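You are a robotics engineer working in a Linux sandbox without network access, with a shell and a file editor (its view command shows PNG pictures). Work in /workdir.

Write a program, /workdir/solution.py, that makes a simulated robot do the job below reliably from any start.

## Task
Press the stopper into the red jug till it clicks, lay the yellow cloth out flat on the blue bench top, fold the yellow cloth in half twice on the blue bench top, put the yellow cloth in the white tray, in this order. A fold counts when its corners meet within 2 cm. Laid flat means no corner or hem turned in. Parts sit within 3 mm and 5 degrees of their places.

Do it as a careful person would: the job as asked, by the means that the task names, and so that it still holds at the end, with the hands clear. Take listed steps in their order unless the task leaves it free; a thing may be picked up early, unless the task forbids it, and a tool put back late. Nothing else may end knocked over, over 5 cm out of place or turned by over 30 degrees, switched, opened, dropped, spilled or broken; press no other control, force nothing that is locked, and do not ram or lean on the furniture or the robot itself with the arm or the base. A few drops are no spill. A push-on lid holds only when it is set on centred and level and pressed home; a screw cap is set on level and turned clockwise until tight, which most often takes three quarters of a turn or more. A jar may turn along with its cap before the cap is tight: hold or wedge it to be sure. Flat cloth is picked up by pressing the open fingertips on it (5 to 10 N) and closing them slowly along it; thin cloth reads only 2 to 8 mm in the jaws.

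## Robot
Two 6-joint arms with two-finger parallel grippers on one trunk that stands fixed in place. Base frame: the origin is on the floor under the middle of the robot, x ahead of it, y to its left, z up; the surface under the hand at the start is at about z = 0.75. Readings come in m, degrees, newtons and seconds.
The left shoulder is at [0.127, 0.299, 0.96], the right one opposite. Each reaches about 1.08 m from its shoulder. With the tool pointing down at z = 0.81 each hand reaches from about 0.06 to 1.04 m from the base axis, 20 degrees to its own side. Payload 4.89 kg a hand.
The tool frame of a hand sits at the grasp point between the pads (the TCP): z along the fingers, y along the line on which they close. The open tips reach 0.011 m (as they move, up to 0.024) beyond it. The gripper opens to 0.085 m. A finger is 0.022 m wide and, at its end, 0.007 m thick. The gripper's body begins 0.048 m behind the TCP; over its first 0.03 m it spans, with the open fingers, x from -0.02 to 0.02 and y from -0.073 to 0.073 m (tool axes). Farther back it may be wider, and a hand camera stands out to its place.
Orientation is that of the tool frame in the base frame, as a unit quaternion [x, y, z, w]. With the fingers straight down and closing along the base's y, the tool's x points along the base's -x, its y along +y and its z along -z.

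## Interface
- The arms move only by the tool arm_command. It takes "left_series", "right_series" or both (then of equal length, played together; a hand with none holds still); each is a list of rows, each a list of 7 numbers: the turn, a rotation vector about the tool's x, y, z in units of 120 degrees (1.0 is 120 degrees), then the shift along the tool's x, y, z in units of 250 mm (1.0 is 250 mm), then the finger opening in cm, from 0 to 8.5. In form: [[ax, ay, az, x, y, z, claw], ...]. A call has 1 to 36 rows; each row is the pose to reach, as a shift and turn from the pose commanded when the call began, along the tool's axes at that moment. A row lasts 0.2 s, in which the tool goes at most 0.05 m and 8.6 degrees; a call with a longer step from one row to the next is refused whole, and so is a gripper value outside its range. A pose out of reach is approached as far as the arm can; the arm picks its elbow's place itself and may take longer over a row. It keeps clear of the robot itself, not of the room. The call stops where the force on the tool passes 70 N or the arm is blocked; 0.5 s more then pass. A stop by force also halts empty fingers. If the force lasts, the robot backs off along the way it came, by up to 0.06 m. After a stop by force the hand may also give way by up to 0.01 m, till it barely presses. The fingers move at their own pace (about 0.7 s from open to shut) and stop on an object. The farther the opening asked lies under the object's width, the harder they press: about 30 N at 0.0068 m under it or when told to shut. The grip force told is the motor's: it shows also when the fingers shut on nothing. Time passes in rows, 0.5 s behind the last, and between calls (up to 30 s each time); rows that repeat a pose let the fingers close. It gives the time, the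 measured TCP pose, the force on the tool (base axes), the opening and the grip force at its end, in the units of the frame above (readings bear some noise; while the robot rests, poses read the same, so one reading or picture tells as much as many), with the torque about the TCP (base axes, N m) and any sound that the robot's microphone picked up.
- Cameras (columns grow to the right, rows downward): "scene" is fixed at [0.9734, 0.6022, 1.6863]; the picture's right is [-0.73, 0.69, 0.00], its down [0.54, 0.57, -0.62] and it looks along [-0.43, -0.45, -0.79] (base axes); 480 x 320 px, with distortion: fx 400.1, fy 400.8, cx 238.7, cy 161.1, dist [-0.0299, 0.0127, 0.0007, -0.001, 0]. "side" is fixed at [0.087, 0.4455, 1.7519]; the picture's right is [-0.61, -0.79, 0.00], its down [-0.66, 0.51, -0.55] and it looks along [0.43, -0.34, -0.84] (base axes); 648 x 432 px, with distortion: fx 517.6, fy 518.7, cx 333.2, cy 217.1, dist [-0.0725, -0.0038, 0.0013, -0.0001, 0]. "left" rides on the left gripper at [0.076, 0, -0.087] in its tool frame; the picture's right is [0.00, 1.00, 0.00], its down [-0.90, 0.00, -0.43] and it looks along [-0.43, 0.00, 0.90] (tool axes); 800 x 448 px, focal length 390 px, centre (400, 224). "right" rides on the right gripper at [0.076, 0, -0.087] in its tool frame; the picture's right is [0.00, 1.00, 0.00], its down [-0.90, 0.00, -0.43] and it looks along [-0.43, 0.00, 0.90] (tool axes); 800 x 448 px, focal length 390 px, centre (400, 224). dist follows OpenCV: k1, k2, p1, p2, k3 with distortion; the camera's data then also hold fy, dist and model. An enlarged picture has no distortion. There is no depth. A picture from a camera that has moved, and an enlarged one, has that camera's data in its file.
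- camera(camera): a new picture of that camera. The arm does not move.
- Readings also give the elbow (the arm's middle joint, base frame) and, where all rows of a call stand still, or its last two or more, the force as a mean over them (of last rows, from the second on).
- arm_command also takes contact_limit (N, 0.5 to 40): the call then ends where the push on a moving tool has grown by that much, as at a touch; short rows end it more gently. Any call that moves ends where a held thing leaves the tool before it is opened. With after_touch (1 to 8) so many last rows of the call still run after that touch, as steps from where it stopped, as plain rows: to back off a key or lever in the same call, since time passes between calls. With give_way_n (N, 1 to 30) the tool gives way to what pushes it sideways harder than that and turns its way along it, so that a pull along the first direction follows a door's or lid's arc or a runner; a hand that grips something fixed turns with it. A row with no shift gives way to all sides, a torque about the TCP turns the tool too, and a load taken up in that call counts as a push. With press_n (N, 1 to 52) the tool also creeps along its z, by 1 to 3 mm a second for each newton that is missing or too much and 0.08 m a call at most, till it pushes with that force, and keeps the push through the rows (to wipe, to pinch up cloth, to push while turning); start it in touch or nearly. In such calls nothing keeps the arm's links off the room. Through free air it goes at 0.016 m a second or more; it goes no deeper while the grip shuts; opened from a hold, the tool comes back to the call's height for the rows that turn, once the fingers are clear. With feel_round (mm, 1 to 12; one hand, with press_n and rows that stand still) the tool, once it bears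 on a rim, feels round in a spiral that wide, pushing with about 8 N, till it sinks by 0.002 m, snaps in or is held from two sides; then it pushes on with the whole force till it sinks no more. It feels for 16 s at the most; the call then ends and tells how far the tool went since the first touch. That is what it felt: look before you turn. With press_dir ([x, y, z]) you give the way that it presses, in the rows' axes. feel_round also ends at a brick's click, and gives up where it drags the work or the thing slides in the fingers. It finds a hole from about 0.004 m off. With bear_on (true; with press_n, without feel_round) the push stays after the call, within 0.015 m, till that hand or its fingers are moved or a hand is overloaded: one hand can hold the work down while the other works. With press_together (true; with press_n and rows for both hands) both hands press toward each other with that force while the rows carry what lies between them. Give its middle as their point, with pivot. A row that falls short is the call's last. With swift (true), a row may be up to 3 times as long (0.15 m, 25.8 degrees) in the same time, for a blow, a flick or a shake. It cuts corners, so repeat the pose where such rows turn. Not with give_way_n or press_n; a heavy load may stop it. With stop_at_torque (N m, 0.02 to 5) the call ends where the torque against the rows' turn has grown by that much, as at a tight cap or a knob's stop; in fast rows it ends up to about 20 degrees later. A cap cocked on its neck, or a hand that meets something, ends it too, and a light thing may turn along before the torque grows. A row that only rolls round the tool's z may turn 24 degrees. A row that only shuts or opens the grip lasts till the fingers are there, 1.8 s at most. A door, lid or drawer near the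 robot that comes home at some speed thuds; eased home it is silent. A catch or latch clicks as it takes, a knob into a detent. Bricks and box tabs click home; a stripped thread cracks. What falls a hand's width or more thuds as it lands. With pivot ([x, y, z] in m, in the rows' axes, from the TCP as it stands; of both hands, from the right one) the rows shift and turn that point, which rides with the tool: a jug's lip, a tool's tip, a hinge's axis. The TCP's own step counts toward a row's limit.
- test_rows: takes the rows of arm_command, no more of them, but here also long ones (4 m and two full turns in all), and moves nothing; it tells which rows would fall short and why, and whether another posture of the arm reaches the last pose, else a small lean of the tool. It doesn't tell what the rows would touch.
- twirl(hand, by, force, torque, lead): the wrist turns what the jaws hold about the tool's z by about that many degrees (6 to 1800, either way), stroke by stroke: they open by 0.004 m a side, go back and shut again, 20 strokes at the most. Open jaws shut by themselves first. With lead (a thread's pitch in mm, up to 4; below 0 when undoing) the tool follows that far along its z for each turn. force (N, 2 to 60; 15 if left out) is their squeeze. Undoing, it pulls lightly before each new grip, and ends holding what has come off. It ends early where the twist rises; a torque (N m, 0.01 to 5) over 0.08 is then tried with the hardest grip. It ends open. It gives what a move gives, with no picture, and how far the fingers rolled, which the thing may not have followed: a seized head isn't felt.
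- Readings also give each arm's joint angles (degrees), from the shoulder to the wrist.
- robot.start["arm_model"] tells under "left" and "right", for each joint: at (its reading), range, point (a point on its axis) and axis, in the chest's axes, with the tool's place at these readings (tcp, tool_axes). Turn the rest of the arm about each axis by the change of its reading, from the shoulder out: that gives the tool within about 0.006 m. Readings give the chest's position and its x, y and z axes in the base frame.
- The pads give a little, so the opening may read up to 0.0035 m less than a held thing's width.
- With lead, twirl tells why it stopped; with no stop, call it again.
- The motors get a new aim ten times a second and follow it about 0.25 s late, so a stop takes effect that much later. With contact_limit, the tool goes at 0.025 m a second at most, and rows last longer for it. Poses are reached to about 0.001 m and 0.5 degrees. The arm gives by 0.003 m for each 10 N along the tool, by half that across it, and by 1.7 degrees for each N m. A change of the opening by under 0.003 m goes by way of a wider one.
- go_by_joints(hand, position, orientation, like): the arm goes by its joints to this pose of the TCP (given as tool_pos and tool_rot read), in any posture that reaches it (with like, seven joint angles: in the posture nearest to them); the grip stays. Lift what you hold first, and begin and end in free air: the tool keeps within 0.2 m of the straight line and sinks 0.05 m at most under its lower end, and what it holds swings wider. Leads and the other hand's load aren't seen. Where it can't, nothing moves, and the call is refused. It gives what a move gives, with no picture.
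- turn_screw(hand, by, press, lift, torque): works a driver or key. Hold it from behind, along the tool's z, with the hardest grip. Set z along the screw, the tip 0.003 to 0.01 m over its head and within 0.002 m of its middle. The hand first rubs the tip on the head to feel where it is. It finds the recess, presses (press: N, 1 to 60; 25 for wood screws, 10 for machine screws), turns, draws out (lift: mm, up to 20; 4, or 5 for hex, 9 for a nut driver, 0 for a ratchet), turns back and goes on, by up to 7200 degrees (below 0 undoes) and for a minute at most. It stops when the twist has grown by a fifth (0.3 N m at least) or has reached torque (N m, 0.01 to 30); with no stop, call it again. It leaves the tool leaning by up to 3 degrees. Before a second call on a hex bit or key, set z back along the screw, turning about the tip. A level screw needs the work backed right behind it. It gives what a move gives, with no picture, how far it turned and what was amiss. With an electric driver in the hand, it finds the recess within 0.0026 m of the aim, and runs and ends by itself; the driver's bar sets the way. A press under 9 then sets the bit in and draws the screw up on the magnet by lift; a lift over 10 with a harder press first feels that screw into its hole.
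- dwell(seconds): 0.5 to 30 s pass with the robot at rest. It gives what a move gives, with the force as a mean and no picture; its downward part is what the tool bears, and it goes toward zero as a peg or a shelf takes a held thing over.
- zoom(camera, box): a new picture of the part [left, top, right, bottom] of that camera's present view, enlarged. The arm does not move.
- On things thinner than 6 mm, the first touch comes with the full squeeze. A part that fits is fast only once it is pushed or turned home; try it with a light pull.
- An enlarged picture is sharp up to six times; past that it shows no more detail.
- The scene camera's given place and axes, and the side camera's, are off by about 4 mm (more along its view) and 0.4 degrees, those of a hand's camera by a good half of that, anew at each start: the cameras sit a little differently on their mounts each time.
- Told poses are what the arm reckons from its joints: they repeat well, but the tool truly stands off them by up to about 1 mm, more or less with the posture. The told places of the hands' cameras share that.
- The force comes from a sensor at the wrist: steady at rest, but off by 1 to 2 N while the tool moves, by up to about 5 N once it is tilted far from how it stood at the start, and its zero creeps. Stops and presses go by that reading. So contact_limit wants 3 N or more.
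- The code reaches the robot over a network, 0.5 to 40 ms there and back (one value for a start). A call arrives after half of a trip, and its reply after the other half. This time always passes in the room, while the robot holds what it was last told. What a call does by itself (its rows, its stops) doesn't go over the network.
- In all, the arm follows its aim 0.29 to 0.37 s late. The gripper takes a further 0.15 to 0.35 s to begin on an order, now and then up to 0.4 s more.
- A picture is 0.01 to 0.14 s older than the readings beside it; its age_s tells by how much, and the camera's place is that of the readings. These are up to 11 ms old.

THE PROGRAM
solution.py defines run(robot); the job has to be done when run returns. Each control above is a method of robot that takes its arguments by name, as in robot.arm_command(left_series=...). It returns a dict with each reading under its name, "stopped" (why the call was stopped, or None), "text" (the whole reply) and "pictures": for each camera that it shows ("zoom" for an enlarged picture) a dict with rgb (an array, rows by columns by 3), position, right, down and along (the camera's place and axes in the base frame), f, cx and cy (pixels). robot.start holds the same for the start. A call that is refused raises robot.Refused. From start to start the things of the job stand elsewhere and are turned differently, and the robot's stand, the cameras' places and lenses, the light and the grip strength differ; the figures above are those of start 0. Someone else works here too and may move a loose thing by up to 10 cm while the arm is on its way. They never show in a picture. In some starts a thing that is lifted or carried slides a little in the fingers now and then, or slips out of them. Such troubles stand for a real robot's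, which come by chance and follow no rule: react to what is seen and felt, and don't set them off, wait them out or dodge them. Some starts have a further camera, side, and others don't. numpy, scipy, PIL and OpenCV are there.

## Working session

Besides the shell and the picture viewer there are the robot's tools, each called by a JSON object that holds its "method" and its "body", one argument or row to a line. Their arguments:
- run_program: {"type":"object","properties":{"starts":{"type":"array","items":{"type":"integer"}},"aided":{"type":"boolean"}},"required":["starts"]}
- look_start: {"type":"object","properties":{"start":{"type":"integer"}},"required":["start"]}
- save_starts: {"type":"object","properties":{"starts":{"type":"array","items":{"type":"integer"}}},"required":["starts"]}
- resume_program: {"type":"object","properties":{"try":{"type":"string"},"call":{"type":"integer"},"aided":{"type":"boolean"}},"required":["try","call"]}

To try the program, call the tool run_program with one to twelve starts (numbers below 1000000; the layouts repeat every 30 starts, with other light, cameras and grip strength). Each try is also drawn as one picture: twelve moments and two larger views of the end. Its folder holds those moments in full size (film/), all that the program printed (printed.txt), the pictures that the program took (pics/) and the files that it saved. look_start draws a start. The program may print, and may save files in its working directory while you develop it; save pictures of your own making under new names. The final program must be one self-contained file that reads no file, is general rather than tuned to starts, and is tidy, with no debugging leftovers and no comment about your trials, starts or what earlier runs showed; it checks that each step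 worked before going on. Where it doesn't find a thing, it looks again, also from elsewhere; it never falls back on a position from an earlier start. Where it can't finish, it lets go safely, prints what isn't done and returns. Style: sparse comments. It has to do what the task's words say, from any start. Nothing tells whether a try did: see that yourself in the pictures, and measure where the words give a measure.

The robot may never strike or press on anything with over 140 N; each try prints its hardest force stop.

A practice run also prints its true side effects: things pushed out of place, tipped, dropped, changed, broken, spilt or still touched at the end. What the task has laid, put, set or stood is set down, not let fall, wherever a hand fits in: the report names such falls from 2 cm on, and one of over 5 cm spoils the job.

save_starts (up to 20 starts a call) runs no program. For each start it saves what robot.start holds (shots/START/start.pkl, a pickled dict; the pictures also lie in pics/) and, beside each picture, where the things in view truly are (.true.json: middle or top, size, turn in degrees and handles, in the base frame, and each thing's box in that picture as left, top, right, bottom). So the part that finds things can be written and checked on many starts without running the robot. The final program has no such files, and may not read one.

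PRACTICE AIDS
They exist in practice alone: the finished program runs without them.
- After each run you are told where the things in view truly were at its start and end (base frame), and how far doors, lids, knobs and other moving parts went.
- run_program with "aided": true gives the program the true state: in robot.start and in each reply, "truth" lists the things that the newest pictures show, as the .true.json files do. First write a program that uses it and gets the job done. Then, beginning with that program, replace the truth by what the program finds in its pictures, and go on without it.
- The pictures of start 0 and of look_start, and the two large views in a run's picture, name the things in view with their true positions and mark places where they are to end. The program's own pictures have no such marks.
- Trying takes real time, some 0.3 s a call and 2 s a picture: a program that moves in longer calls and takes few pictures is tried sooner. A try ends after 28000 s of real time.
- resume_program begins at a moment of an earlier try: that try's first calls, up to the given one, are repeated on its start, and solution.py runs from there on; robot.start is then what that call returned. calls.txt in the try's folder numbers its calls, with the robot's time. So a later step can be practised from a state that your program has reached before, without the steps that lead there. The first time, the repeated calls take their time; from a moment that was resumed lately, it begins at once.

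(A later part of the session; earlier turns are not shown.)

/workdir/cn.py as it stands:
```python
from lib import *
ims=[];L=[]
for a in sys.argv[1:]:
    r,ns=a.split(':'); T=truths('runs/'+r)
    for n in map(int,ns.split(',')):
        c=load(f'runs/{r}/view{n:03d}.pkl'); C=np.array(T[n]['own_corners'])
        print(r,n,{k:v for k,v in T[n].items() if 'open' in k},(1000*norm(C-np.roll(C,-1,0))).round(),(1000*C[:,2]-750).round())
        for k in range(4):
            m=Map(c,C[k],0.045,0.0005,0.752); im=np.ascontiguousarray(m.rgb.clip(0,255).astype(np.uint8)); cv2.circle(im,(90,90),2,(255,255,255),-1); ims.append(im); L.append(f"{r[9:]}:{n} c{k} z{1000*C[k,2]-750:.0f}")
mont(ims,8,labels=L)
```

```bash
cd /workdir; python3 cn.py 067_start32:152,157,167,172 067_start46:267,289 067_start47:148,176 067_start48:76,113; for r in 32 47 48; do grep -E '^\[.*(flat\?|iron)' runs/067_start$r/log.txt | sed -E 's/^\[[^c]*//' | head -22 | tail -12 | cut -c1-150; done
```

```text
067_start32 152 {'lies_open': 0.98} [329. 328. 306. 313.] [ 1.  1.  8. 32.]
067_start32 157 {'lies_open': 0.98} [327. 335. 312. 309.] [ 1.  1.  6. 32.]
067_start32 167 {'lies_open': 1.0} [331. 332. 323. 324.] [ 1.  1.  6. 28.]
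067_start32 172 {'lies_open': 0.99} [328. 336. 324. 322.] [ 1.  1.  6. 28.]
067_start46 267 {'lies_open': 0.95} [316. 317. 311. 316.] [11.  9.  1. 20.]
067_start46 289 {'lies_open': 0.99} [323. 324. 326. 323.] [11.  9.  1.  5.]
067_start47 148 {'lies_open': 0.97} [312. 304. 321. 331.] [ 1. 16.  1.  2.]
067_start47 176 {'lies_open': 0.99} [321. 322. 327. 332.] [ 1. 15.  1.  3.]
067_start48 76 {'lies_open': 0.98} [329. 322. 327. 335.] [1. 1. 1. 1.]
067_start48 113 {'lies_open': 0.99} [332. 331. 329. 330.] [1. 1. 1. 1.]
c167] flat? -152:334 r2 t0 |m5 q0.9| -63:329 r2 t2 |m3 q0.9| 26:332 r2 t3 |m4 q0.4| 116:339 r2 t0 |m8 q0.3|
c167] iron [ 0.7958 -0.0888]
c172] flat? -153:333 r2 t0 |m5 q0.9| -64:332 r2 t3 |m3 q0.9| 27:333 r2 t3 |m4 q0.6| 116:335 r2 t0 |m7 q0.4|
c227] flat? -90:315 r3 t2 |m4 q1.0| -2:330 r1 t15 |m1 q0.5| 90:313 r6 t0 |m1 q0.6| 178:332 r3 t2 |m27 q0.0|
c236] flat? 180:334 r3 t2 |m5 q0.9| -87:289 r2 t0 |m5 q1.0| 0:331 r4 t39 |m5 q0.8| 92:289 r2 t0 |m2 q0.7|
c243] flat? -177:297 r2 t2 |m4 q0.9| -87:332 r3 t39 |m1 q0.8| 2:281 r4 t0 |m1 q0.3| 91:336 r2 t2 |m8 q0.2|
c250] flat? -177:328 r3 t32 |m1 q0.8| -85:301 r1 t0 |m1 q0.9| 4:329 r2 t0 |m8 q0.0| 96:298 r2 t3 |m4 q0.2|
c259] flat? -180:332 r3 t0 |m3 q1.0| -88:341 r2 t0 |m8 q0.6| 2:332 r3 t3 |m8 q0.1| 92:330 r3 t2 |m2 q0.3|
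c259] iron [ 0.7032 -0.1669]
c264] flat? -179:334 r2 t0 |m2 q0.7| -88:339 r1 t0 |m7 q0.7| 2:337 r2 t2 |m4 q0.6| 93:333 r2 t0 |m4 q0.3|
c264] iron [0.7016 0.162 ]
c269] flat? -179:335 r3 t0 |m2 q0.7| -88:340 r1 t0 |m7 q0.7| 2:335 r2 t3 |m5 q0.6| 93:332 r2 t2 |m2 q0.3|
c155] iron [ 0.5314 -0.1747]
c162] flat? -91:335 r2 t0 |m14 q0.0| -1:337 r5 t0 |m7 q0.1| 89:334 r3 t0 |m7 q0.9| 178:336 r3 t0 |m3 q1.0|
c162] iron [ 0.8611 -0.1851]
c169] flat? -91:334 r2 t0 |m14 q0.0| -1:337 r4 t0 |m3 q0.4| 89:334 r3 t0 |m7 q0.9| 179:334 r3 t0 |m3 q1.0|
c169] iron [ 0.8629 -0.1859]
c176] flat? -91:334 r2 t0 |m14 q0.0| -1:337 r5 t0 |m3 q0.4| 89:335 r4 t0 |m7 q0.9| 179:333 r3 t0 |m4 q1.0|
c510] flat? -94:333 r8 t3 |m13 q0.1| -3:323 r6 t0 |m7 q0.2| 84:334 r2 t0 |m15 q0.0| 178:334 r7 t0 |m10 q0.5|
c510] iron [ 0.5205 -0.1911]
c517] flat? -95:330 r6 t2 |m7 q0.6| -3:323 r6 t0 |m7 q0.2| 84:334 r2 t0 |m15 q0.0| 178:332 r6 t0 |m10 q0.4|
c517] iron [ 0.852  -0.2168]
c524] flat? -95:336 r6 t0 |m7 q0.5| -1:327 r3 t2 |m7 q0.1| 84:324 r3 t0 |m14 q0.0| 177:330 r4 t0 |m8 q0.7|
c524] iron [ 0.8602 -0.2251]
c76] flat? -92:330 r2 t0 |m10 q0.0| -3:332 r2 t3 |m4 q0.6| 89:332 r1 t0 |m7 q0.8| 178:330 r2 t0 |m2 q1.0|
c76] iron [ 0.5046 -0.0678]
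c83] flat? -91:332 r2 t2 |m8 q0.1| -2:330 r2 t4 |m5 q0.5| 89:330 r2 t0 |m6 q0.8| 177:332 r2 t0 |m2 q1.0|
c83] iron [ 0.4909 -0.0797]
c90] flat? -91:333 r2 t0 |m4 q0.8| -2:331 r2 t4 |m5 q0.7| 89:329 r1 t0 |m6 q0.7| 177:332 r3 t0 |m1 q0.9|
c99] flat? -91:332 r2 t2 |m4 q0.6| -2:330 r2 t6 |m7 q0.4| 88:326 r1 t0 |m7 q0.5| 177:331 r2 t0 |m1 q1.0|
c99] iron [ 0.8445 -0.0823]
c106] flat? -92:333 r2 t0 |m4 q0.5| -2:332 r1 t4 |m3 q0.4| 88:326 r1 t0 |m7 q0.5| 177:331 r2 t0 |m2 q1.0|
c106] iron [ 0.8455 -0.084 ]
c113] flat? -92:335 r3 t2 |m4 q0.6| -1:334 r2 t4 |m3 q0.5| 89:325 r2 t0 |m7 q0.5| 177:329 r2 t0 |m1 q1.0|
c210] flat? 179:327 r2 t0 |m4 q0.5| -89:331 r4 t2 |m2 q0.8| 0:327 r2 t3 |m1 q0.9| 91:327 r5 t0 |m10 q0.6|
```

View /workdir/v/a.jpg

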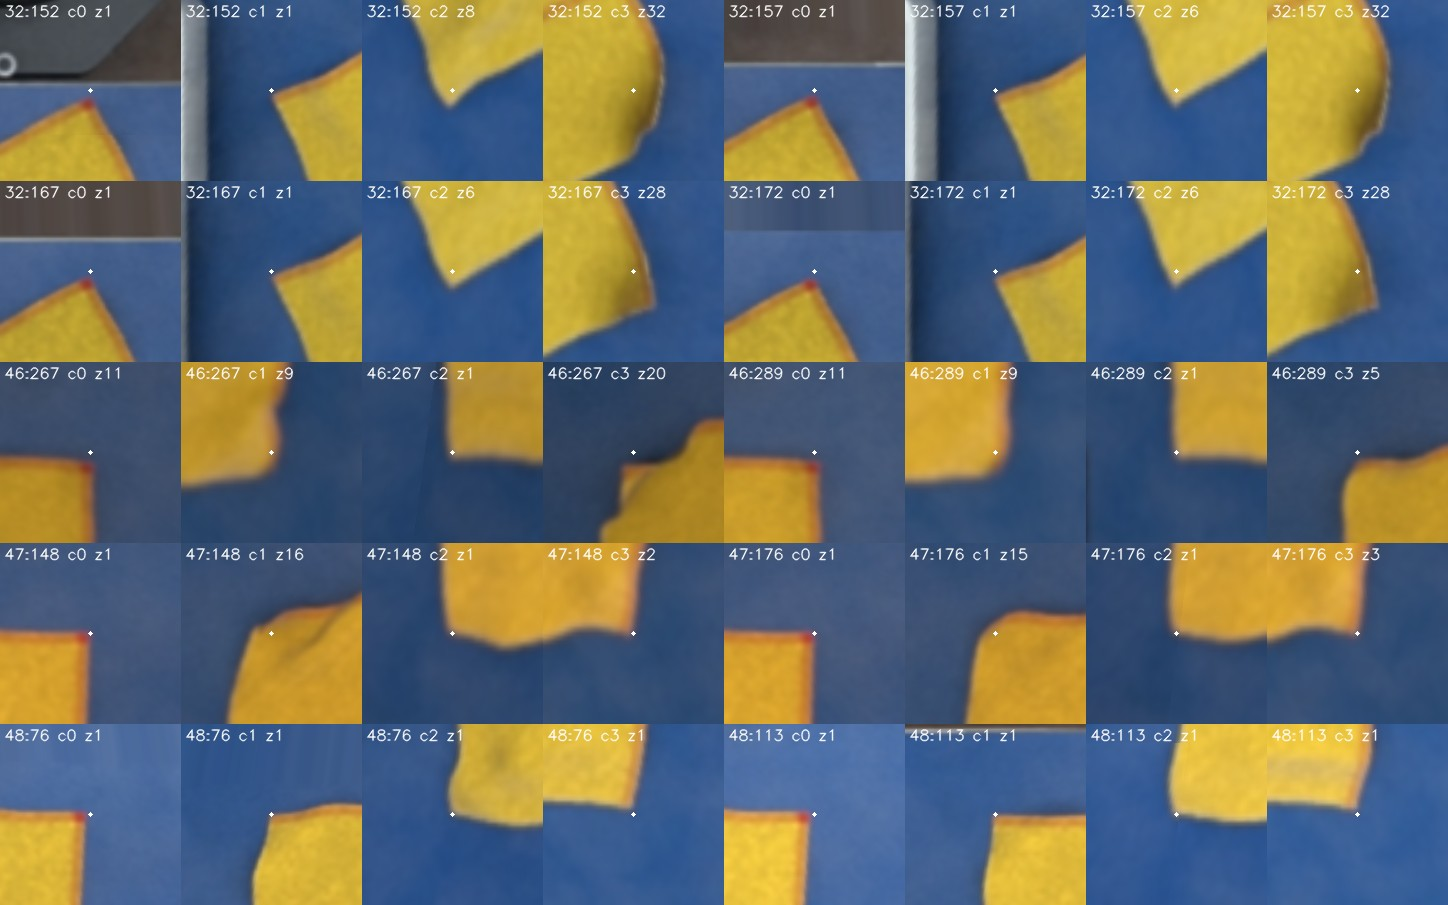

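```bash
cd /workdir && wc -l src/*.py && cat mk.sh && cat src/base.py src/arm.py
```

```text
    52 src/arm.py
   106 src/base.py
   185 src/body.py
   219 src/cloth.py
   192 src/cloth_old.py
    95 src/dbg.py
    12 src/e1.py
    17 src/e2.py
    34 src/e3.py
    15 src/e4.py
    13 src/e4_f2.py
    57 src/e4h.py
    34 src/e5.py
    11 src/e6.py
    24 src/e7.py
    17 src/e8.py
    27 src/e9.py
   244 src/flat.py
   201 src/fold.py
   224 src/jug.py
   162 src/see.py
   164 src/shape.py
  2105 total
cd /workdir; cat src/base.py src/see.py src/shape.py src/arm.py src/body.py src/jug.py src/cloth.py src/flat.py src/fold.py "$@" > solution.py; python3 -m py_compile solution.py; date
from collections import namedtuple

import numpy as np
import cv2
from scipy import ndimage
from scipy.spatial.transform import Rotation

HANDS = ("left", "right")
UP = np.array([0.0, 0.0, 1.0])


def unit(v):
    v = np.asarray(v, float)
    return v / max(np.linalg.norm(v), 1e-12)


def down(yaw=0.0, pitch=0.0, roll=0.0):
    """Fingers down; at yaw 0 they close along y. Pitch leans the tips ahead, roll leans them left."""
    return Rotation.from_euler("YXZ", [-pitch, roll, yaw], degrees=True) * Rotation.from_quat([0, 1, 0, 0])


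def angles(rot):
    pitch, roll, yaw = (rot * down().inv()).as_euler("YXZ", degrees=True)
    return np.array([yaw, -pitch, roll])


def heading(deg):
    return np.array([np.cos(np.radians(deg)), np.sin(np.radians(deg))])


def turned(v, deg):
    return np.asarray(v) @ np.array([heading(deg), heading(deg + 90)])


def bearing(v):
    return float(np.degrees(np.arctan2(v[1], v[0])))


def wrap(deg, period=360):
    return (deg + period / 2) % period - period / 2


def at(xy, z):
    return np.array([xy[0], xy[1], z], float)


def norm(v):
    return np.linalg.norm(v, axis=-1)


def blueness(rgb):
    r, g, b = np.moveaxis(rgb, -1, 0)
    return (b - np.maximum(r, 0.75 * g)) / (rgb.max(-1) + 8)


class Cam:
    def __init__(self, pic, jaws=None):
        self.jaws = jaws
        self.rgb = np.ascontiguousarray(pic["rgb"])
        self.pos = np.array(pic["position"], float)
        self.R = np.array([pic["right"], pic["down"], pic["along"]], float)
        self.K = np.array([[pic["f"], 0, pic["cx"]], [0, pic.get("fy") or pic["f"], pic["cy"]], [0, 0, 1.0]])
        dist = pic.get("dist")
        self.dist = np.zeros(5) if dist is None else np.array(dist, float)
        self.h, self.w = self.rgb.shape[:2]
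        blue = blueness(cv2.blur(self.rgb, (5, 5))[::4, ::4].astype(np.float32))
        self.bench_blue = np.percentile(blue[blue > 0.2], 60) if (blue > 0.2).mean() > 0.03 else 0.45

    def project(self, pts):
        q = (np.asarray(pts, float) - self.pos) @ self.R.T
        z = np.maximum(q[..., 2], 1e-6)
        x, y = np.clip(q[..., 0] / z, -2, 2), np.clip(q[..., 1] / z, -2, 2)
        k1, k2, p1, p2, k3 = self.dist
        r2 = x * x + y * y
        s = 1 + r2 * (k1 + r2 * (k2 + r2 * k3))
        xd = x * s + 2 * p1 * x * y + p2 * (r2 + 2 * x * x)
        yd = y * s + p1 * (r2 + 2 * y * y) + 2 * p2 * x * y
        return np.stack([xd * self.K[0, 0] + self.K[0, 2] - 0.5, yd * self.K[1, 1] + self.K[1, 2] - 0.5], -1)

    def shows(self, u, v):
        """Whether these pixels lie in the picture and clear of the camera's own fingers."""
        seen = (u > 1) & (u < self.w - 2) & (v > 1) & (v < self.h - 2)
        if self.jaws is None:
            return seen
        side, low = np.abs(u - self.K[0, 2]) / self.K[0, 0], (v - self.K[1, 2]) / self.K[1, 1]
        if self.jaws > 8:
            return seen & ((side < 0.31) | (low < np.clip(side - 0.39, 0.11, 0.41)))
        return seen & ((low < 0.12) | ((side < 0.073 * self.jaws - 0.03) & (low < 0.4)))

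    def centre_on_fingers(self):
        """Takes out the camera's sideways error: the open fingers must stand symmetrically in its picture."""
        band = cv2.blur(self.rgb[300:400], (3, 3)).astype(np.float32)
        grey = np.clip((33 - np.ptp(band, axis=-1)) / 25, 0, 1)
        misfit = cv2.matchTemplate(grey[:, 60:-60], np.ascontiguousarray(grey[:, ::-1][:, 100:-100]), cv2.TM_SQDIFF)[0]
        self.pos -= self.R[0] * np.clip((misfit.argmin() - 40) / 2, -12, 12) * 0.115 / self.K[0, 0]
        return self

    def rays(self, px):
        px = np.asarray(px, float)
        n = cv2.undistortPoints(px.reshape(-1, 1, 2) + 0.5, self.K, self.dist).reshape(-1, 2)
        d = np.c_[n, np.ones(len(n))] @ self.R
        return (d / np.linalg.norm(d, axis=1, keepdims=True)).reshape(px.shape[:-1] + (3,))

    def on_plane(self, px, z):
        d = self.rays(px)
        return self.pos + d * ((z - self.pos[2]) / d[..., 2])[..., None]


class Arm:
    """Joint model of one arm, for reach and clearance checks."""

    def __init__(self, start, hand):
        m = start["arm_model"][hand]
        chest, axes = np.array(start["chest position"]), np.array(start["chest axes"])
        self.keep = [i for i, r in enumerate(m["range"]) if r[1] > r[0]]
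        self.at = np.radians(m["at"])[self.keep]
        self.range = np.radians(m["range"])[self.keep]
        self.point = np.array(m["point"])[self.keep] @ axes + chest
        self.axis = np.array([unit(a) for a in np.array(m["axis"])[self.keep] @ axes])
        self.tcp = np.array(m["tcp"]) @ axes + chest
        self.tool = Rotation.from_quat(start[hand + "_tool_rot"]).as_matrix()
        self.cross = np.array([np.cross(np.eye(3), a) for a in self.axis])

    def forward(self, q):
        R, t = np.eye(3), np.zeros(3)
        points, axes = [], []
        for p, a, K, d in zip(self.point, self.axis, self.cross, q - self.at):
            points.append(R @ p + t)
            axes.append(R @ a)
            R = R @ (np.eye(3) + np.sin(d) * K + (1 - np.cos(d)) * K @ K)
            t = points[-1] - R @ p
        return R @ self.tcp + t, R @ self.tool, np.array(points), np.array(axes)

    def solve(self, p, r, q):
        goal = r.as_matrix()
        for _ in range(40):
            tcp, R, points, axes = self.forward(q)
            err = np.r_[p - tcp, 0.3 * cv2.Rodrigues(goal @ R.T)[0].ravel()]
            if np.linalg.norm(err) < 5e-4:
                return q if q[2] > np.radians(14) and abs(np.sin(q[4])) > 0.25 else None
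            J = np.vstack([np.cross(axes, tcp - points).T, 0.3 * axes.T])
            dq = J.T @ np.linalg.solve(J @ J.T + 1e-4 * np.eye(6), err)
            q = np.clip(q + dq * min(1, 0.4 / np.abs(dq).max()), self.range[:, 0], self.range[:, 1])
        return None

    def spheres(self, q, claw):
        """Rows of x, y, z and radius that cover the arm from the elbow down."""
        tcp, R, points, _ = self.forward(q)
        elbow, wrist1, wrist2 = points[2:5]
        hub = tcp - 0.242 * R[:, 2]
        balls = [(*(elbow + (wrist1 - elbow) * t), 0.045) for t in np.linspace(0, 1, 8)]
        balls += [(*elbow, 0.07), (*wrist1, 0.055), (*(wrist1 + wrist2) / 2, 0.045), (*wrist2, 0.048), (*hub, 0.048)]
        balls += [(*(tcp - d * R[:, 2]), 0.043) for d in (0.09, 0.13, 0.18)]
        balls += [(*(tcp + R @ [0.076, 0, -0.087]), 0.032)]
        for side in (-1, 1):
            balls += [(*(tcp + R @ [0, side * (claw / 200 + out), z]), r)
                      for out, z, r in ((0.004, 0.01, 0.013), (0.014, -0.02, 0.018), (0.012, -0.05, 0.022))]
        return np.array(balls)
```

```bash
cd /workdir && cat src/cloth.py src/flat.py
```

```text
TOUCH_Z = BENCH_Z + 0.025
JAWS = 4.0
WIDE = 8.5
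SIGN = {"left": 1, "right": -1}
AHEAD = np.array([1.0, 0.0])


def touch_z(jaws):
    """The height of the tool when fingertips this far apart rest on the bench."""
    return TOUCH_Z - 0.011 * (jaws / 8.5) ** 2


class ClothHands(JugWork):
    """Ways to see, pinch, hang and slide the cloth."""

    def __init__(self, robot):
        super().__init__(robot)
        self.cloth = None

    def choose_site(self):
        self.edge = self.bench[0, 0]
        self.tray_side = self.tray[0][1] + self.tray[1].max()
        self.site = np.array([max(self.edge + 0.045, 0.5) + SIDE / 2, max(self.tray_side + 0.26, -0.02)])

    def view(self, middle, hand="left", half=0.32, z=1.2):
        other = HANDS[hand == "left"]
        p = self.within_reach(hand, at(middle + [-0.29 * (z - BENCH_Z), 0.02 * SIGN[hand]], z), 0)
        self.travel({hand: (p, (0, 0, 0), 8.5), other: self.aside(other)})
        cams = [self.look(hand)]
        shape = Outline(cams, middle, half, self.bench)
        for pitch in (16, -16):
            if not shape.found or ((shape.points[shape.cut, 0] - p[0] - 0.05) * pitch > 0).any():
                self.move(hand, p + [0.0016 * pitch, 0, 0.0017 * pitch], (0, pitch), rest=1)
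                cams.append(self.look(hand))
                shape = Outline(cams, middle, half, self.bench)
        self.log("view", shape.area / SIDE ** 2, shape.found and (shape.whole, shape.middle))
        save(f"view{self.ncall:03d}", cams)
        return shape

    def see_cloth(self, hand="left"):
        def anywhere(cam):
            shape = Outline(cam, self.bench.mean(0), (self.bench[1] - self.bench[0]) / 2, self.bench, 0.002)
            return shape.middle if shape.area > 0.006 else None

        for again in (True, True, False):
            if self.cloth is None:
                self.cloth, self.views = self.search(anywhere, "yellow cloth"), []
            shape = self.view(self.cloth, hand)
            off = norm(shape.middle - self.cloth) if shape.found else 1
            self.cloth = shape.middle if shape.found else None
            if shape.found and (off < (0.09 if shape.whole else 0.03) or not again):
                return shape
        raise Failed("the yellow cloth was not found")

    def best_yaw(self, hand, axis, turn=0.0):
        """Of the yaws that close the fingers along this axis, the one that suits the wrist now and after the turn."""
        best = -35 * SIGN[hand]
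        options = wrap(bearing(axis) - 90, 180) + np.array([-180, 0, 180])
        return min(options, key=lambda y: abs(y + turn - best) + 3 * max(abs(y - best) - 120, 0))

    def closer(self, hand, grip):
        """The grip, set right by a look from just above it; None if the cloth is not there."""
        cam = self.look(hand)
        save(f"hover{self.ncall:03d}{hand}", cam)
        shape = Outline(cam.centre_on_fingers(), grip["edge"], 0.08, self.bench, 0.0005)
        if not shape.found or norm(shape.nearest(grip["edge"]) - grip["edge"]) > 0.02:
            self.log("not there", hand)
            return None
        if "out" in grip:
            near = shape.points[norm(shape.points - grip["edge"]) < 0.028] - grip["edge"]
            self.log("spine off", np.median(near @ grip["out"]))
            xy = grip["xy"] + np.median(near @ grip["out"]) * grip["out"]
            if "beside" in grip:
                axis = heading(grip["yaw"] + 90)
                off = shape.stripe(xy, axis, -grip["out"])
                self.log("stripe", hand, off, grip["beside"] @ axis)
                if off is not None:
                    xy = xy + axis * off + grip["beside"]
            return dict(grip, xy=xy)
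        if "hem" in grip:
            tips = [i for i in shape.tips() if norm(shape.points[i] - grip["edge"]) < 0.015]
            if tips:
                new = shape.grip(max(tips, key=shape.cornerness), grip["hem"], True)
                if norm(new["xy"] - grip["xy"]) < 0.015:
                    return dict(grip, xy=new["xy"])
        return grip

    def holding(self, hands):
        return [h for h in hands if self.gap(h) > 0.0009]

    def hover(self, grips, jaws=JAWS):
        return {h: (at(g["xy"], TOUCH_Z + 0.07), g["yaw"], jaws) for h, g in grips.items()}

    def lower(self, grips, jaws=JAWS):
        return [{h: (at(g["xy"], TOUCH_Z + 0.03),) for h, g in grips.items()},
                {"step": 0.012, **{h: (at(g["xy"], touch_z(jaws) + 0.007),) for h, g in grips.items()}}]

    def gather(self, grips, jaws, press):
        """Presses the open fingertips on the cloth and closes them along it."""
        settle = [{"rows": 4, **{h: () for h in grips}}]
        for claw in np.linspace(jaws, 0, 2 if jaws <= JAWS else 5)[1:]:
            self.go(*settle, {"rows": 2, "ease": True, **{h: (None, None, claw) for h in grips}}, press_n=press)
            settle = []

    def pinch(self, grips, jaws=JAWS, press=9):
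        """Pinches the cloth up at these places; lets go again unless every hand has it."""
        self.travel(self.hover(grips, jaws))
        fine = {h: self.closer(h, g) for h, g in grips.items()}
        if None in fine.values():
            return False
        grips = fine if self.safe(self.plan(self.lower(fine, jaws))) else grips
        self.go(*self.lower(grips, jaws))
        self.gather(grips, jaws, press)
        weak = []
        for less in (6, 3):
            if any(self.now[h + "_gripper_force"] < 5 for h in grips):
                weak.append([self.gap(h) for h in grips])
                self.go({h: (None, None, 0.55 if self.gap(h) < 0.004 and less < 6 else 0.0) for h in grips},
                        {"rows": 2, **{h: (None, None, 0.0) for h in grips}}, press_n=less)
        self.log("pinched", [(self.gap(h), self.now[h + "_gripper_force"]) for h in grips], weak)
        self.go({"step": 0.015, **{h: (self.pos(h) + 0.04 * UP,) for h in grips}})
        self.log("lifted", [(self.gap(h), self.now[h + "_gripper_force"]) for h in grips], self.now["stopped"])
        if len(self.holding(grips)) == len(grips):
            return True
        self.go({"step": 0.015, **{h: (at(g["xy"], TOUCH_Z + 0.005),) for h, g in grips.items()}})
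        self.release(grips)
        return False

    def release(self, hands, jaws=JAWS, near=None):
        self.go({h: (None, None, jaws) for h in hands}, near=near)
        self.go({"step": 0.02, **{h: (self.pos(h) - self.rot(h).apply([0, 0, 0.06]),) for h in hands}}, near=near)

    def carry(self, *legs, **options):
        """Goes on to the last leg's end also if the cloth slips from a hand on the way."""
        if self.go(*legs, **options)["stopped"]:
            self.log("stopped", self.now["stopped"])
            self.go(legs[-1], **options)

    def drape(self, grips, middle, along, way, drop, height=0.03):
        """Legs that hang the cloth between both hands, and a function for those that lay it down along the way."""
        line = grips["left"]["xy"] - grips["right"]["xy"]
        mid, turn = grips["right"]["xy"] + line / 2, wrap(bearing(along) - bearing(line))
        width = norm(line) - 0.01
        end = middle + way * (drop / 2 - 0.01)
        hang, top = end - way * (drop + 0.055), TOUCH_Z + drop + 0.028
        final = {h: g["yaw"] + turn + g.get("twist", 0) for h, g in grips.items()}
        pitch = 30 * np.clip((hang[0] + abs(along[0]) * width / 2 + 0.4 * (top - 1.1) - 0.7) / 0.15, 0, 1)
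        rise = []
        for t in (0.25, 0.5, 0.75, 1):
            c, half = mid + (hang - mid) * t * t, turned(unit(line), turn * t) * width / 2
            z = TOUCH_Z + 0.04 + (top - TOUCH_Z - 0.04) * min(1, 1.4 * t)
            rise.append({h: (at(c + s * half, z), (grips[h]["yaw"] + (final[h] - grips[h]["yaw"]) * t, pitch * min(1, 1.6 * t)))
                         for h, s in SIGN.items()})

        def lay(width, shift=0.0):
            def both(xy, z, pitch):
                return {h: (at(xy + along * (s * width / 2 + shift), z), (final[h], pitch)) for h, s in SIGN.items()}

            last = 150 * max(end[0] - 0.84, 0)
            return [both(hang, top, pitch), both(end - 0.015 * way, TOUCH_Z + max(height, 0.025), last),
                    dict(both(end, TOUCH_Z + height, last), step=0.012)]

        return rise, lay, width

    def can_drape(self, grips, rise, legs, jaws=JAWS):
        shut = {h: (None, None, 0.0) for h in grips}
        leave = {h: (legs[-1][h][0] + [0.01, 0, 0.07], None, JAWS) for h in grips}
        return self.route(self.hover(grips, jaws), self.lower(grips, jaws) + [shut] + rise + legs + [leave])

    def stretch(self, widest=0.44):
        """Draws the hands apart till the cloth is just taut, since a harder pull leaves it out of shape; how far apart they are."""
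        def pull():
            return (self.force("right") - self.force("left")) @ line / 2

        line = unit(self.pos("left") - self.pos("right"))
        slack = min(pull(), 1.0)
        for _ in range(9):
            width = norm(self.pos("left") - self.pos("right"))
            leg = {"rest": 3, **{h: (self.pos(h) + s * 0.011 * line,) for h, s in SIGN.items()}}
            self.log("pull", round(width, 3), round(pull() - slack, 1), self.now["stopped"])
            if pull() - slack > 0.6 or width > widest or len(self.holding(HANDS)) < 2 or not self.safe(self.plan([leg])):
                break
            if self.go(leg, step=0.005, contact_limit=3)["stopped"]:
                break
        self.log("taut", norm(self.pos("left") - self.pos("right")))
        return norm(self.pos("left") - self.pos("right"))

    def rub(self, strokes, jaws, press=4):
        """Presses the fingertips on the cloth and slides them through these strokes, each a list of {hand: (xy, yaw)}."""
        def pose(step, lift):
            return {h: (at(xy, lift[h] + touch_z(jaws[h])), yaw, jaws[h]) for h, (xy, yaw) in step.items()}

        first, last = strokes[0][0], strokes[-1][-1]
        level = {z: dict.fromkeys(first, z) for z in (0, 0.004, 0.05)}
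        sketch = [pose(step, level[0]) for stroke in strokes for step in stroke[::3] + stroke[-1:]]
        legs = self.route(pose(first, level[0.05]), sketch + [pose(last, level[0.05])])
        if legs is None:
            return False
        self.go(*legs)
        self.go(pose(first, level[0.004]), step=0.012)
        self.go({"rows": 4, **{h: () for h in first}}, press_n=press)
        for stroke in strokes:
            for i in range(0, len(stroke), 30):
                lift = {h: self.pos(h)[2] - touch_z(jaws[h]) for h in first}
                self.play(self.plan([pose(step, lift) for step in stroke[i:i + 30]]), press_n=press)
            self.log("rubbed", self.now["stopped"])
        self.go({h: (self.pos(h) + 0.05 * UP,) for h in first}, step=0.02)
        return True

    def slide(self, stations, radius):
        """Slides the cloth under both hands. A station is the point between them and the bearing from right to left."""
        strokes = []
        for (c0, a0), (c1, a1) in zip(stations, stations[1:]):
            n = int(np.ceil(max(abs(a1 - a0) / 4, norm(c1 - c0) / 0.012, 1)))
            path = [(c0 + (c1 - c0) * t, a0 + (a1 - a0) * t) for t in np.linspace(0, 1, n + 1)]
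            strokes.append([{h: (c + s * radius * heading(a), a - 90 - 90 * s) for h, s in SIGN.items()} for c, a in path])
        return self.rub(strokes, dict.fromkeys(HANDS, 6.0))


class Spreading(ClothHands):
    """Gets the cloth flat: hangs it from its corners till it is roughly open, then tidies it on the bench."""

    def __init__(self, robot):
        super().__init__(robot)
        self.chance = np.random.default_rng(0)
        self.hints, self.trailing = [], None

    def trail(self, shape):
        """Lifts the cloth by one tip and draws it out along the bench."""
        rated = {i: -0.3 for i in np.flatnonzero(shape.angle(0.03) < 178)[::15]}
        rated.update({i: shape.cornerness(i) for i in shape.tips()})
        order = sorted(rated, key=lambda i: rated[i] + self.chance.uniform(0, 0.2), reverse=True)
        for i, hand in ((i, h) for i in order for h in HANDS):
            inward, side = shape.inward(i), SIGN[hand]
            grip = dict(edge=shape.points[i], xy=shape.points[i] + 0.033 * inward, yaw=self.best_yaw(hand, inward))
            end = self.within_reach(hand, at(self.site + [-0.02, -0.13 * side], TOUCH_Z + 0.06), 0)
            start = self.within_reach(hand, at(end[:2] + [0, 0.45 if hand == "left" else -0.3], 1.19), 0)
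            legs = [{hand: (self.within_reach(hand, at(grip["xy"], 1.1), grip["yaw"]),)}, {hand: (start, 0)},
                    {hand: (at(end, TOUCH_Z + 0.006),), "step": 0.03}]
            other = HANDS[hand == "left"]
            way = self.route({other: self.aside(other), **self.hover({hand: grip})}, self.lower({hand: grip}) + legs)
            if way:
                break
        else:
            return False
        self.log("trail", hand, grip["xy"], rated[i])
        self.go(*way)
        if not self.pinch({hand: grip}):
            return False
        self.carry(*legs)
        self.release([hand])
        self.hints, self.trailing, self.cloth = [(end[:2], rated[i])], np.array([0.0, side]), self.site
        return True

    def pairs(self, shape, doubt):
        """Pairs of outline points, the likeliest neighbouring corners first."""
        tips = shape.tips()
        rated = {i: -0.1 for i in np.flatnonzero(shape.angle(0.03) < 178)[::12] if not shape.cut[i]}
        rated.update({i: shape.cornerness(i) for i in tips})
        if len(tips):
            for xy, sure in self.hints:
                i = min(tips, key=lambda i: norm(shape.points[i] - xy))
                if norm(shape.points[i] - xy) < 0.06:
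                    rated[i] = 0.7 * max(rated[i], sure)
            if self.trailing is not None:
                i = max(tips, key=lambda i: shape.points[i] @ self.trailing)
                rated[i] = max(rated[i], 0.7)
        pairs = []
        luck = {i: self.chance.uniform(0, doubt) for i in rated}
        for i, j in ((i, j) for i in rated for j in rated if i < j):
            d = norm(shape.points[i] - shape.points[j])
            fresh = 0 if self.trailing is None else ((shape.points[i] + shape.points[j]) / 2 - shape.middle) @ self.trailing
            if 0.15 < d < 0.48:
                fit = 4 * max(SIDE - 0.02 - d, 0) + min(30 * max(d - SIDE - 0.02, 0), 1.5)
                pairs.append((rated[i] + rated[j] + rated[i] * rated[j] - fit + luck[i] + luck[j]
                              + fresh * (8 if shape.area > 0.7 * SIDE ** 2 else 2), i, j))
        return [(i, j, rated[i], rated[j]) if shape.points[i, 1] > shape.points[j, 1] else (j, i, rated[j], rated[i])
                for _, i, j in sorted(pairs, reverse=True)]

    def spread(self, shape, doubt):
        """Hangs the cloth from two corners and lays it down so that the held hem is not turned over."""
        for i, j, *sure in self.pairs(shape, doubt)[:30]:
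            line = unit(shape.points[i] - shape.points[j])
            grips = {"left": shape.grip(i, -line), "right": shape.grip(j, line)}
            turn = wrap(90 - bearing(grips["left"]["xy"] - grips["right"]["xy"]))
            lies = 0
            for h, g in grips.items():
                g["twist"] = wrap(-turn - bearing(g["axis"]), 180) * (1 if "hem" in g else 0.5)
                g["yaw"] = self.best_yaw(h, g["axis"], turn + g["twist"])
                lies += turned(g["axis"], turn)[0] * (2 if "hem" in g else 1)
            way = -AHEAD if lies > 0 else AHEAD
            rise, lay, width = self.drape(grips, self.site + 0.025 * way, heading(90), way, SIDE - CELL)
            if self.can_drape(grips, rise, lay(width)):
                break
        else:
            return False
        self.log("spread", way, shape.points[i], shape.points[j], np.round(sure, 2), ["hem" in g for g in grips.values()])
        if not self.pinch(grips):
            return False
        self.carry(*rise[:-1], dict(rise[-1], rest=3))
        taut = self.stretch() - 0.008
        legs = lay(taut, max(0, self.tray_side + 0.08 + taut / 2 - self.site[1]))
        self.carry(*(legs if self.safe(self.plan(legs)) else lay(width)), step=0.03)
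        self.hints = [(self.pos(h)[:2] + 0.03 * way, c) for h, c in zip(HANDS, sure)]
        self.trailing, self.cloth = -way, self.site
        self.log("laid", [(self.gap(h), self.now[h + "_gripper_force"]) for h in grips])
        self.release(HANDS)
        return True

    def smooth(self, shape, way, length=0.065):
        """Presses on the two corners that lie this way and slides the cloth along, which draws out what is tucked under behind."""
        side = max(shape.sides(), key=lambda s: s.out @ way)
        along = turned(side.out, 90) * np.sign(side.out[0])
        middle = side.middle - 0.045 * side.out
        radius = min(shape.reach(middle, along), shape.reach(middle, -along)) - 0.03
        self.log("smooth", side.out, radius)
        return radius > 0.07 and self.slide([(middle, bearing(along)), (middle + length * side.out, bearing(along))], radius)

    def swivel(self, shape, turn):
        """Turns the cloth on the bench and brings it just clear of the front edge."""
        middle = shape.quad().mean(0)
        goal = np.array([max(self.edge + 0.035 - turned(shape.points - middle, turn)[:, 0].min(), 0.6), self.site[1]])
        self.log("swivel", turn)
        for line in 90 - turn / 2 + np.array([0, 15, -15]):
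            radius = min(shape.reach(middle, heading(line)), shape.reach(middle, -heading(line)), 0.18) - 0.035
            if radius > 0.07 and self.slide([(middle, line), (goal, line + turn)], radius):
                self.cloth = goal
                return True
        return False

    def comb(self, shape, side, over=0.1):
        """Slides this side out over the bench's front edge and back, so that what is tucked in there falls open."""
        along = turned(side.out, -90)
        middle, line = side.middle - (over + 0.05) * side.out, bearing(along)
        middle = middle + along * (shape.reach(middle, along) - shape.reach(middle, -along)) / 2
        radius = min(shape.reach(middle, along) - 0.035, 0.13)
        hidden = SIDE - min(s.length for s in shape.sides() if abs(s.out @ side.out) < 0.5)
        ready = np.array([self.edge + over + 0.09, self.site[1]])
        back = ready + np.clip(hidden, 0.02, 0.08) * AHEAD
        self.log("comb", side.out, radius)
        if radius > 0.07 and self.slide([(middle, line), (ready, 90), (ready - 0.14 * AHEAD, 90), (back, 90)], radius):
            self.cloth = back
            return True
        return False

    def widen(self, shape, k):
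        """Presses near both ends of the short side k and draws the hands apart, which pulls out a ridge."""
        side, opposite = shape.sides()[k], shape.sides()[k - 2]
        middle = side.middle - side.out * (0.15 if opposite.length < side.length + 0.008 else 0.07)
        for line in sorted(bearing(side.out) + np.array([90, -90]), key=lambda a: abs(wrap(a - 90))):
            line = 90 + wrap(line - 90)
            ends = {h: middle + s * heading(line) * (shape.reach(middle, s * heading(line)) - 0.025) for h, s in SIGN.items()}
            stroke = [{h: (ends[h] + s * d * heading(line), line - 90 - 90 * s) for h, s in SIGN.items()}
                      for d in np.linspace(0, (SIDE - side.length) / 2, 5)]
            if self.rub([stroke], dict.fromkeys(HANDS, WIDE), 3):
                self.log("widen", line, side.length)
                return True
        return False

    def iron(self, shape, corner):
        """Presses the fingertips by a cupped corner and opens them along its diagonal."""
        inward, tip = unit(shape.middle - corner), shape.nearest(corner)
        xy = tip + inward * max(norm(tip - corner) + 0.015, 0.035)
        for hand in HANDS[::1 if corner[1] > shape.middle[1] else -1]:
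            other, touch = HANDS[hand == "left"], {hand: (at(xy, touch_z(1.0) + 0.004),), "step": 0.012}
            way = self.route({hand: (at(xy, TOUCH_Z + 0.05), self.best_yaw(hand, inward), 1.0), other: self.aside(other)},
                             [touch, {hand: (None, None, 5.5)}])
            if way:
                self.log("iron", corner)
                self.go(*way, touch)
                self.go({"rows": 4, hand: ()}, {"rows": 4, "ease": True, hand: (None, None, 5.5)}, press_n=4)
                self.move(hand, self.pos(hand) + 0.05 * UP, step=0.02)
                return True
        return False

    def tidy(self, shape):
        """Works on one flaw after another; the cloth's outline once it is flat, else None."""
        wound, target, tried = 0.0, None, []

        def times(work, way):
            return sum(w == work and abs(wrap(bearing(way) - wound - d)) < 40 for w, d in tried)

        def note(work, way):
            tried.append((work, bearing(way) - wound))

        if self.trailing is not None and self.trailing[0] and self.smooth(shape, self.trailing):
            shape = self.see_cloth()
        self.hints, self.trailing = [], None
        for _ in range(20):
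            if shape.area < 0.6 * SIDE ** 2:
                return None
            sides = shape.sides()
            flaws = [max(s.ragged + 0.005, shape.tucked(s) + 0.003, s.missing, sides[k - 3].missing, SIDE - 0.05 - sides[k - 1].length)
                     for k, s in enumerate(sides)]
            rough = [k for k in range(4) if flaws[k] > 0.016 and times("comb", sides[k].out) < 2]
            cupped = [s.start for k, s in enumerate(sides) if times("iron", s.start - shape.middle) < 2
                      and shape.sharpness(s.start) < 0.45 and s.missing < 0.03
                      and (s.missing < 0.016 or times("comb", s.out) + times("comb", sides[k - 1].out))]
            short = [k for k, s in enumerate(sides) if s.length < SIDE - 0.014 and not times("widen", s.out)]
            self.log("flat?", *(f"{bearing(s.out):.0f}:{s.length * 1000:.0f} r{s.ragged * 1000:.0f} t{shape.tucked(s) * 1000:.0f} |m{s.missing * 1000:.0f} q{shape.sharpness(s.start):.1f}|" for s in sides))
            if target is None and rough and all(norm(shape.nearest(c) - c) < 0.016 for c in cupped):
                k = max(rough, key=lambda k: flaws[k] * 0.3 ** times("comb", sides[k].out) * (1 - 0.1 * sides[k].out[0]))
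                target = bearing(sides[k].out) - wound
            if target is not None:
                side = max(sides, key=lambda s: s.out @ heading(target + wound))
                turn = wrap(180 - bearing(side.out))
                if abs(turn) <= 40:
                    note("comb", side.out)
                    wound, target = wound + turn * self.comb(shape, side), None
                elif self.swivel(shape, np.clip(turn, -90, 90)):
                    wound += np.clip(turn, -90, 90)
                else:
                    return None
            elif not inside(shape.points, self.bench, 0.008).all():
                self.swivel(shape, 0)
            elif cupped:
                if self.iron(shape, cupped[0]):
                    note("iron", cupped[0] - shape.middle)
                else:
                    wound += 90 * self.swivel(shape, 90)
            elif short:
                k = min(short, key=lambda k: sides[k].length)
                if self.widen(shape, k):
                    note("widen", sides[k].out)
                else:
                    wound += 90 * self.swivel(shape, 90)
            else:
                return shape if shape.whole and max(flaws) <= 0.016 and min(s.length for s in sides) > SIDE - 0.022 else None
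            shape = self.see_cloth()
        return None

    def lay_flat(self, tries=25):
        best, doubt = 0, 0.1
        for _ in range(tries):
            try:
                shape = self.see_cloth()
                if shape.area > 0.68 * SIDE ** 2:
                    shape = self.tidy(shape)
                    if shape:
                        return shape
                    shape, best = self.see_cloth(), 0
                doubt = 0.1 if shape.area > best + 0.05 * SIDE ** 2 else min(doubt + 0.2, 0.9)
                best = max(0.95 * best, shape.area)
                heaped = shape.area < 0.4 * SIDE ** 2 and (self.trailing is None or doubt > 0.6 and self.trailing[0])
                if heaped and self.trail(shape) or self.spread(shape, doubt):
                    continue
                self.log("no spread")
                if shape.area < 0.5 * SIDE ** 2 and doubt > 0.4:
                    self.trail(self.see_cloth())
            except Unsafe as e:
                self.log("UNSAFE", e)
                self.let_go()
        raise Failed("the cloth could not be laid flat")

    def let_go(self):
        """Lowers what the hands hold onto the bench and draws them back."""
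        hands = [h for h in self.holding(HANDS) if self.claw[h] < 1]
        if hands:
            self.play(self.plan([{h: (at(self.pos(h), TOUCH_Z + 0.02), self.attitude(h)[0]) for h in hands}], 0.03), contact_limit=10)
        self.play(self.plan([{h: (None, None, max(self.claw[h], JAWS)) for h in HANDS},
                             {h: (at(self.pos(h), max(self.pos(h)[2], TOUCH_Z + 0.08)),) for h in HANDS}], 0.03))
```

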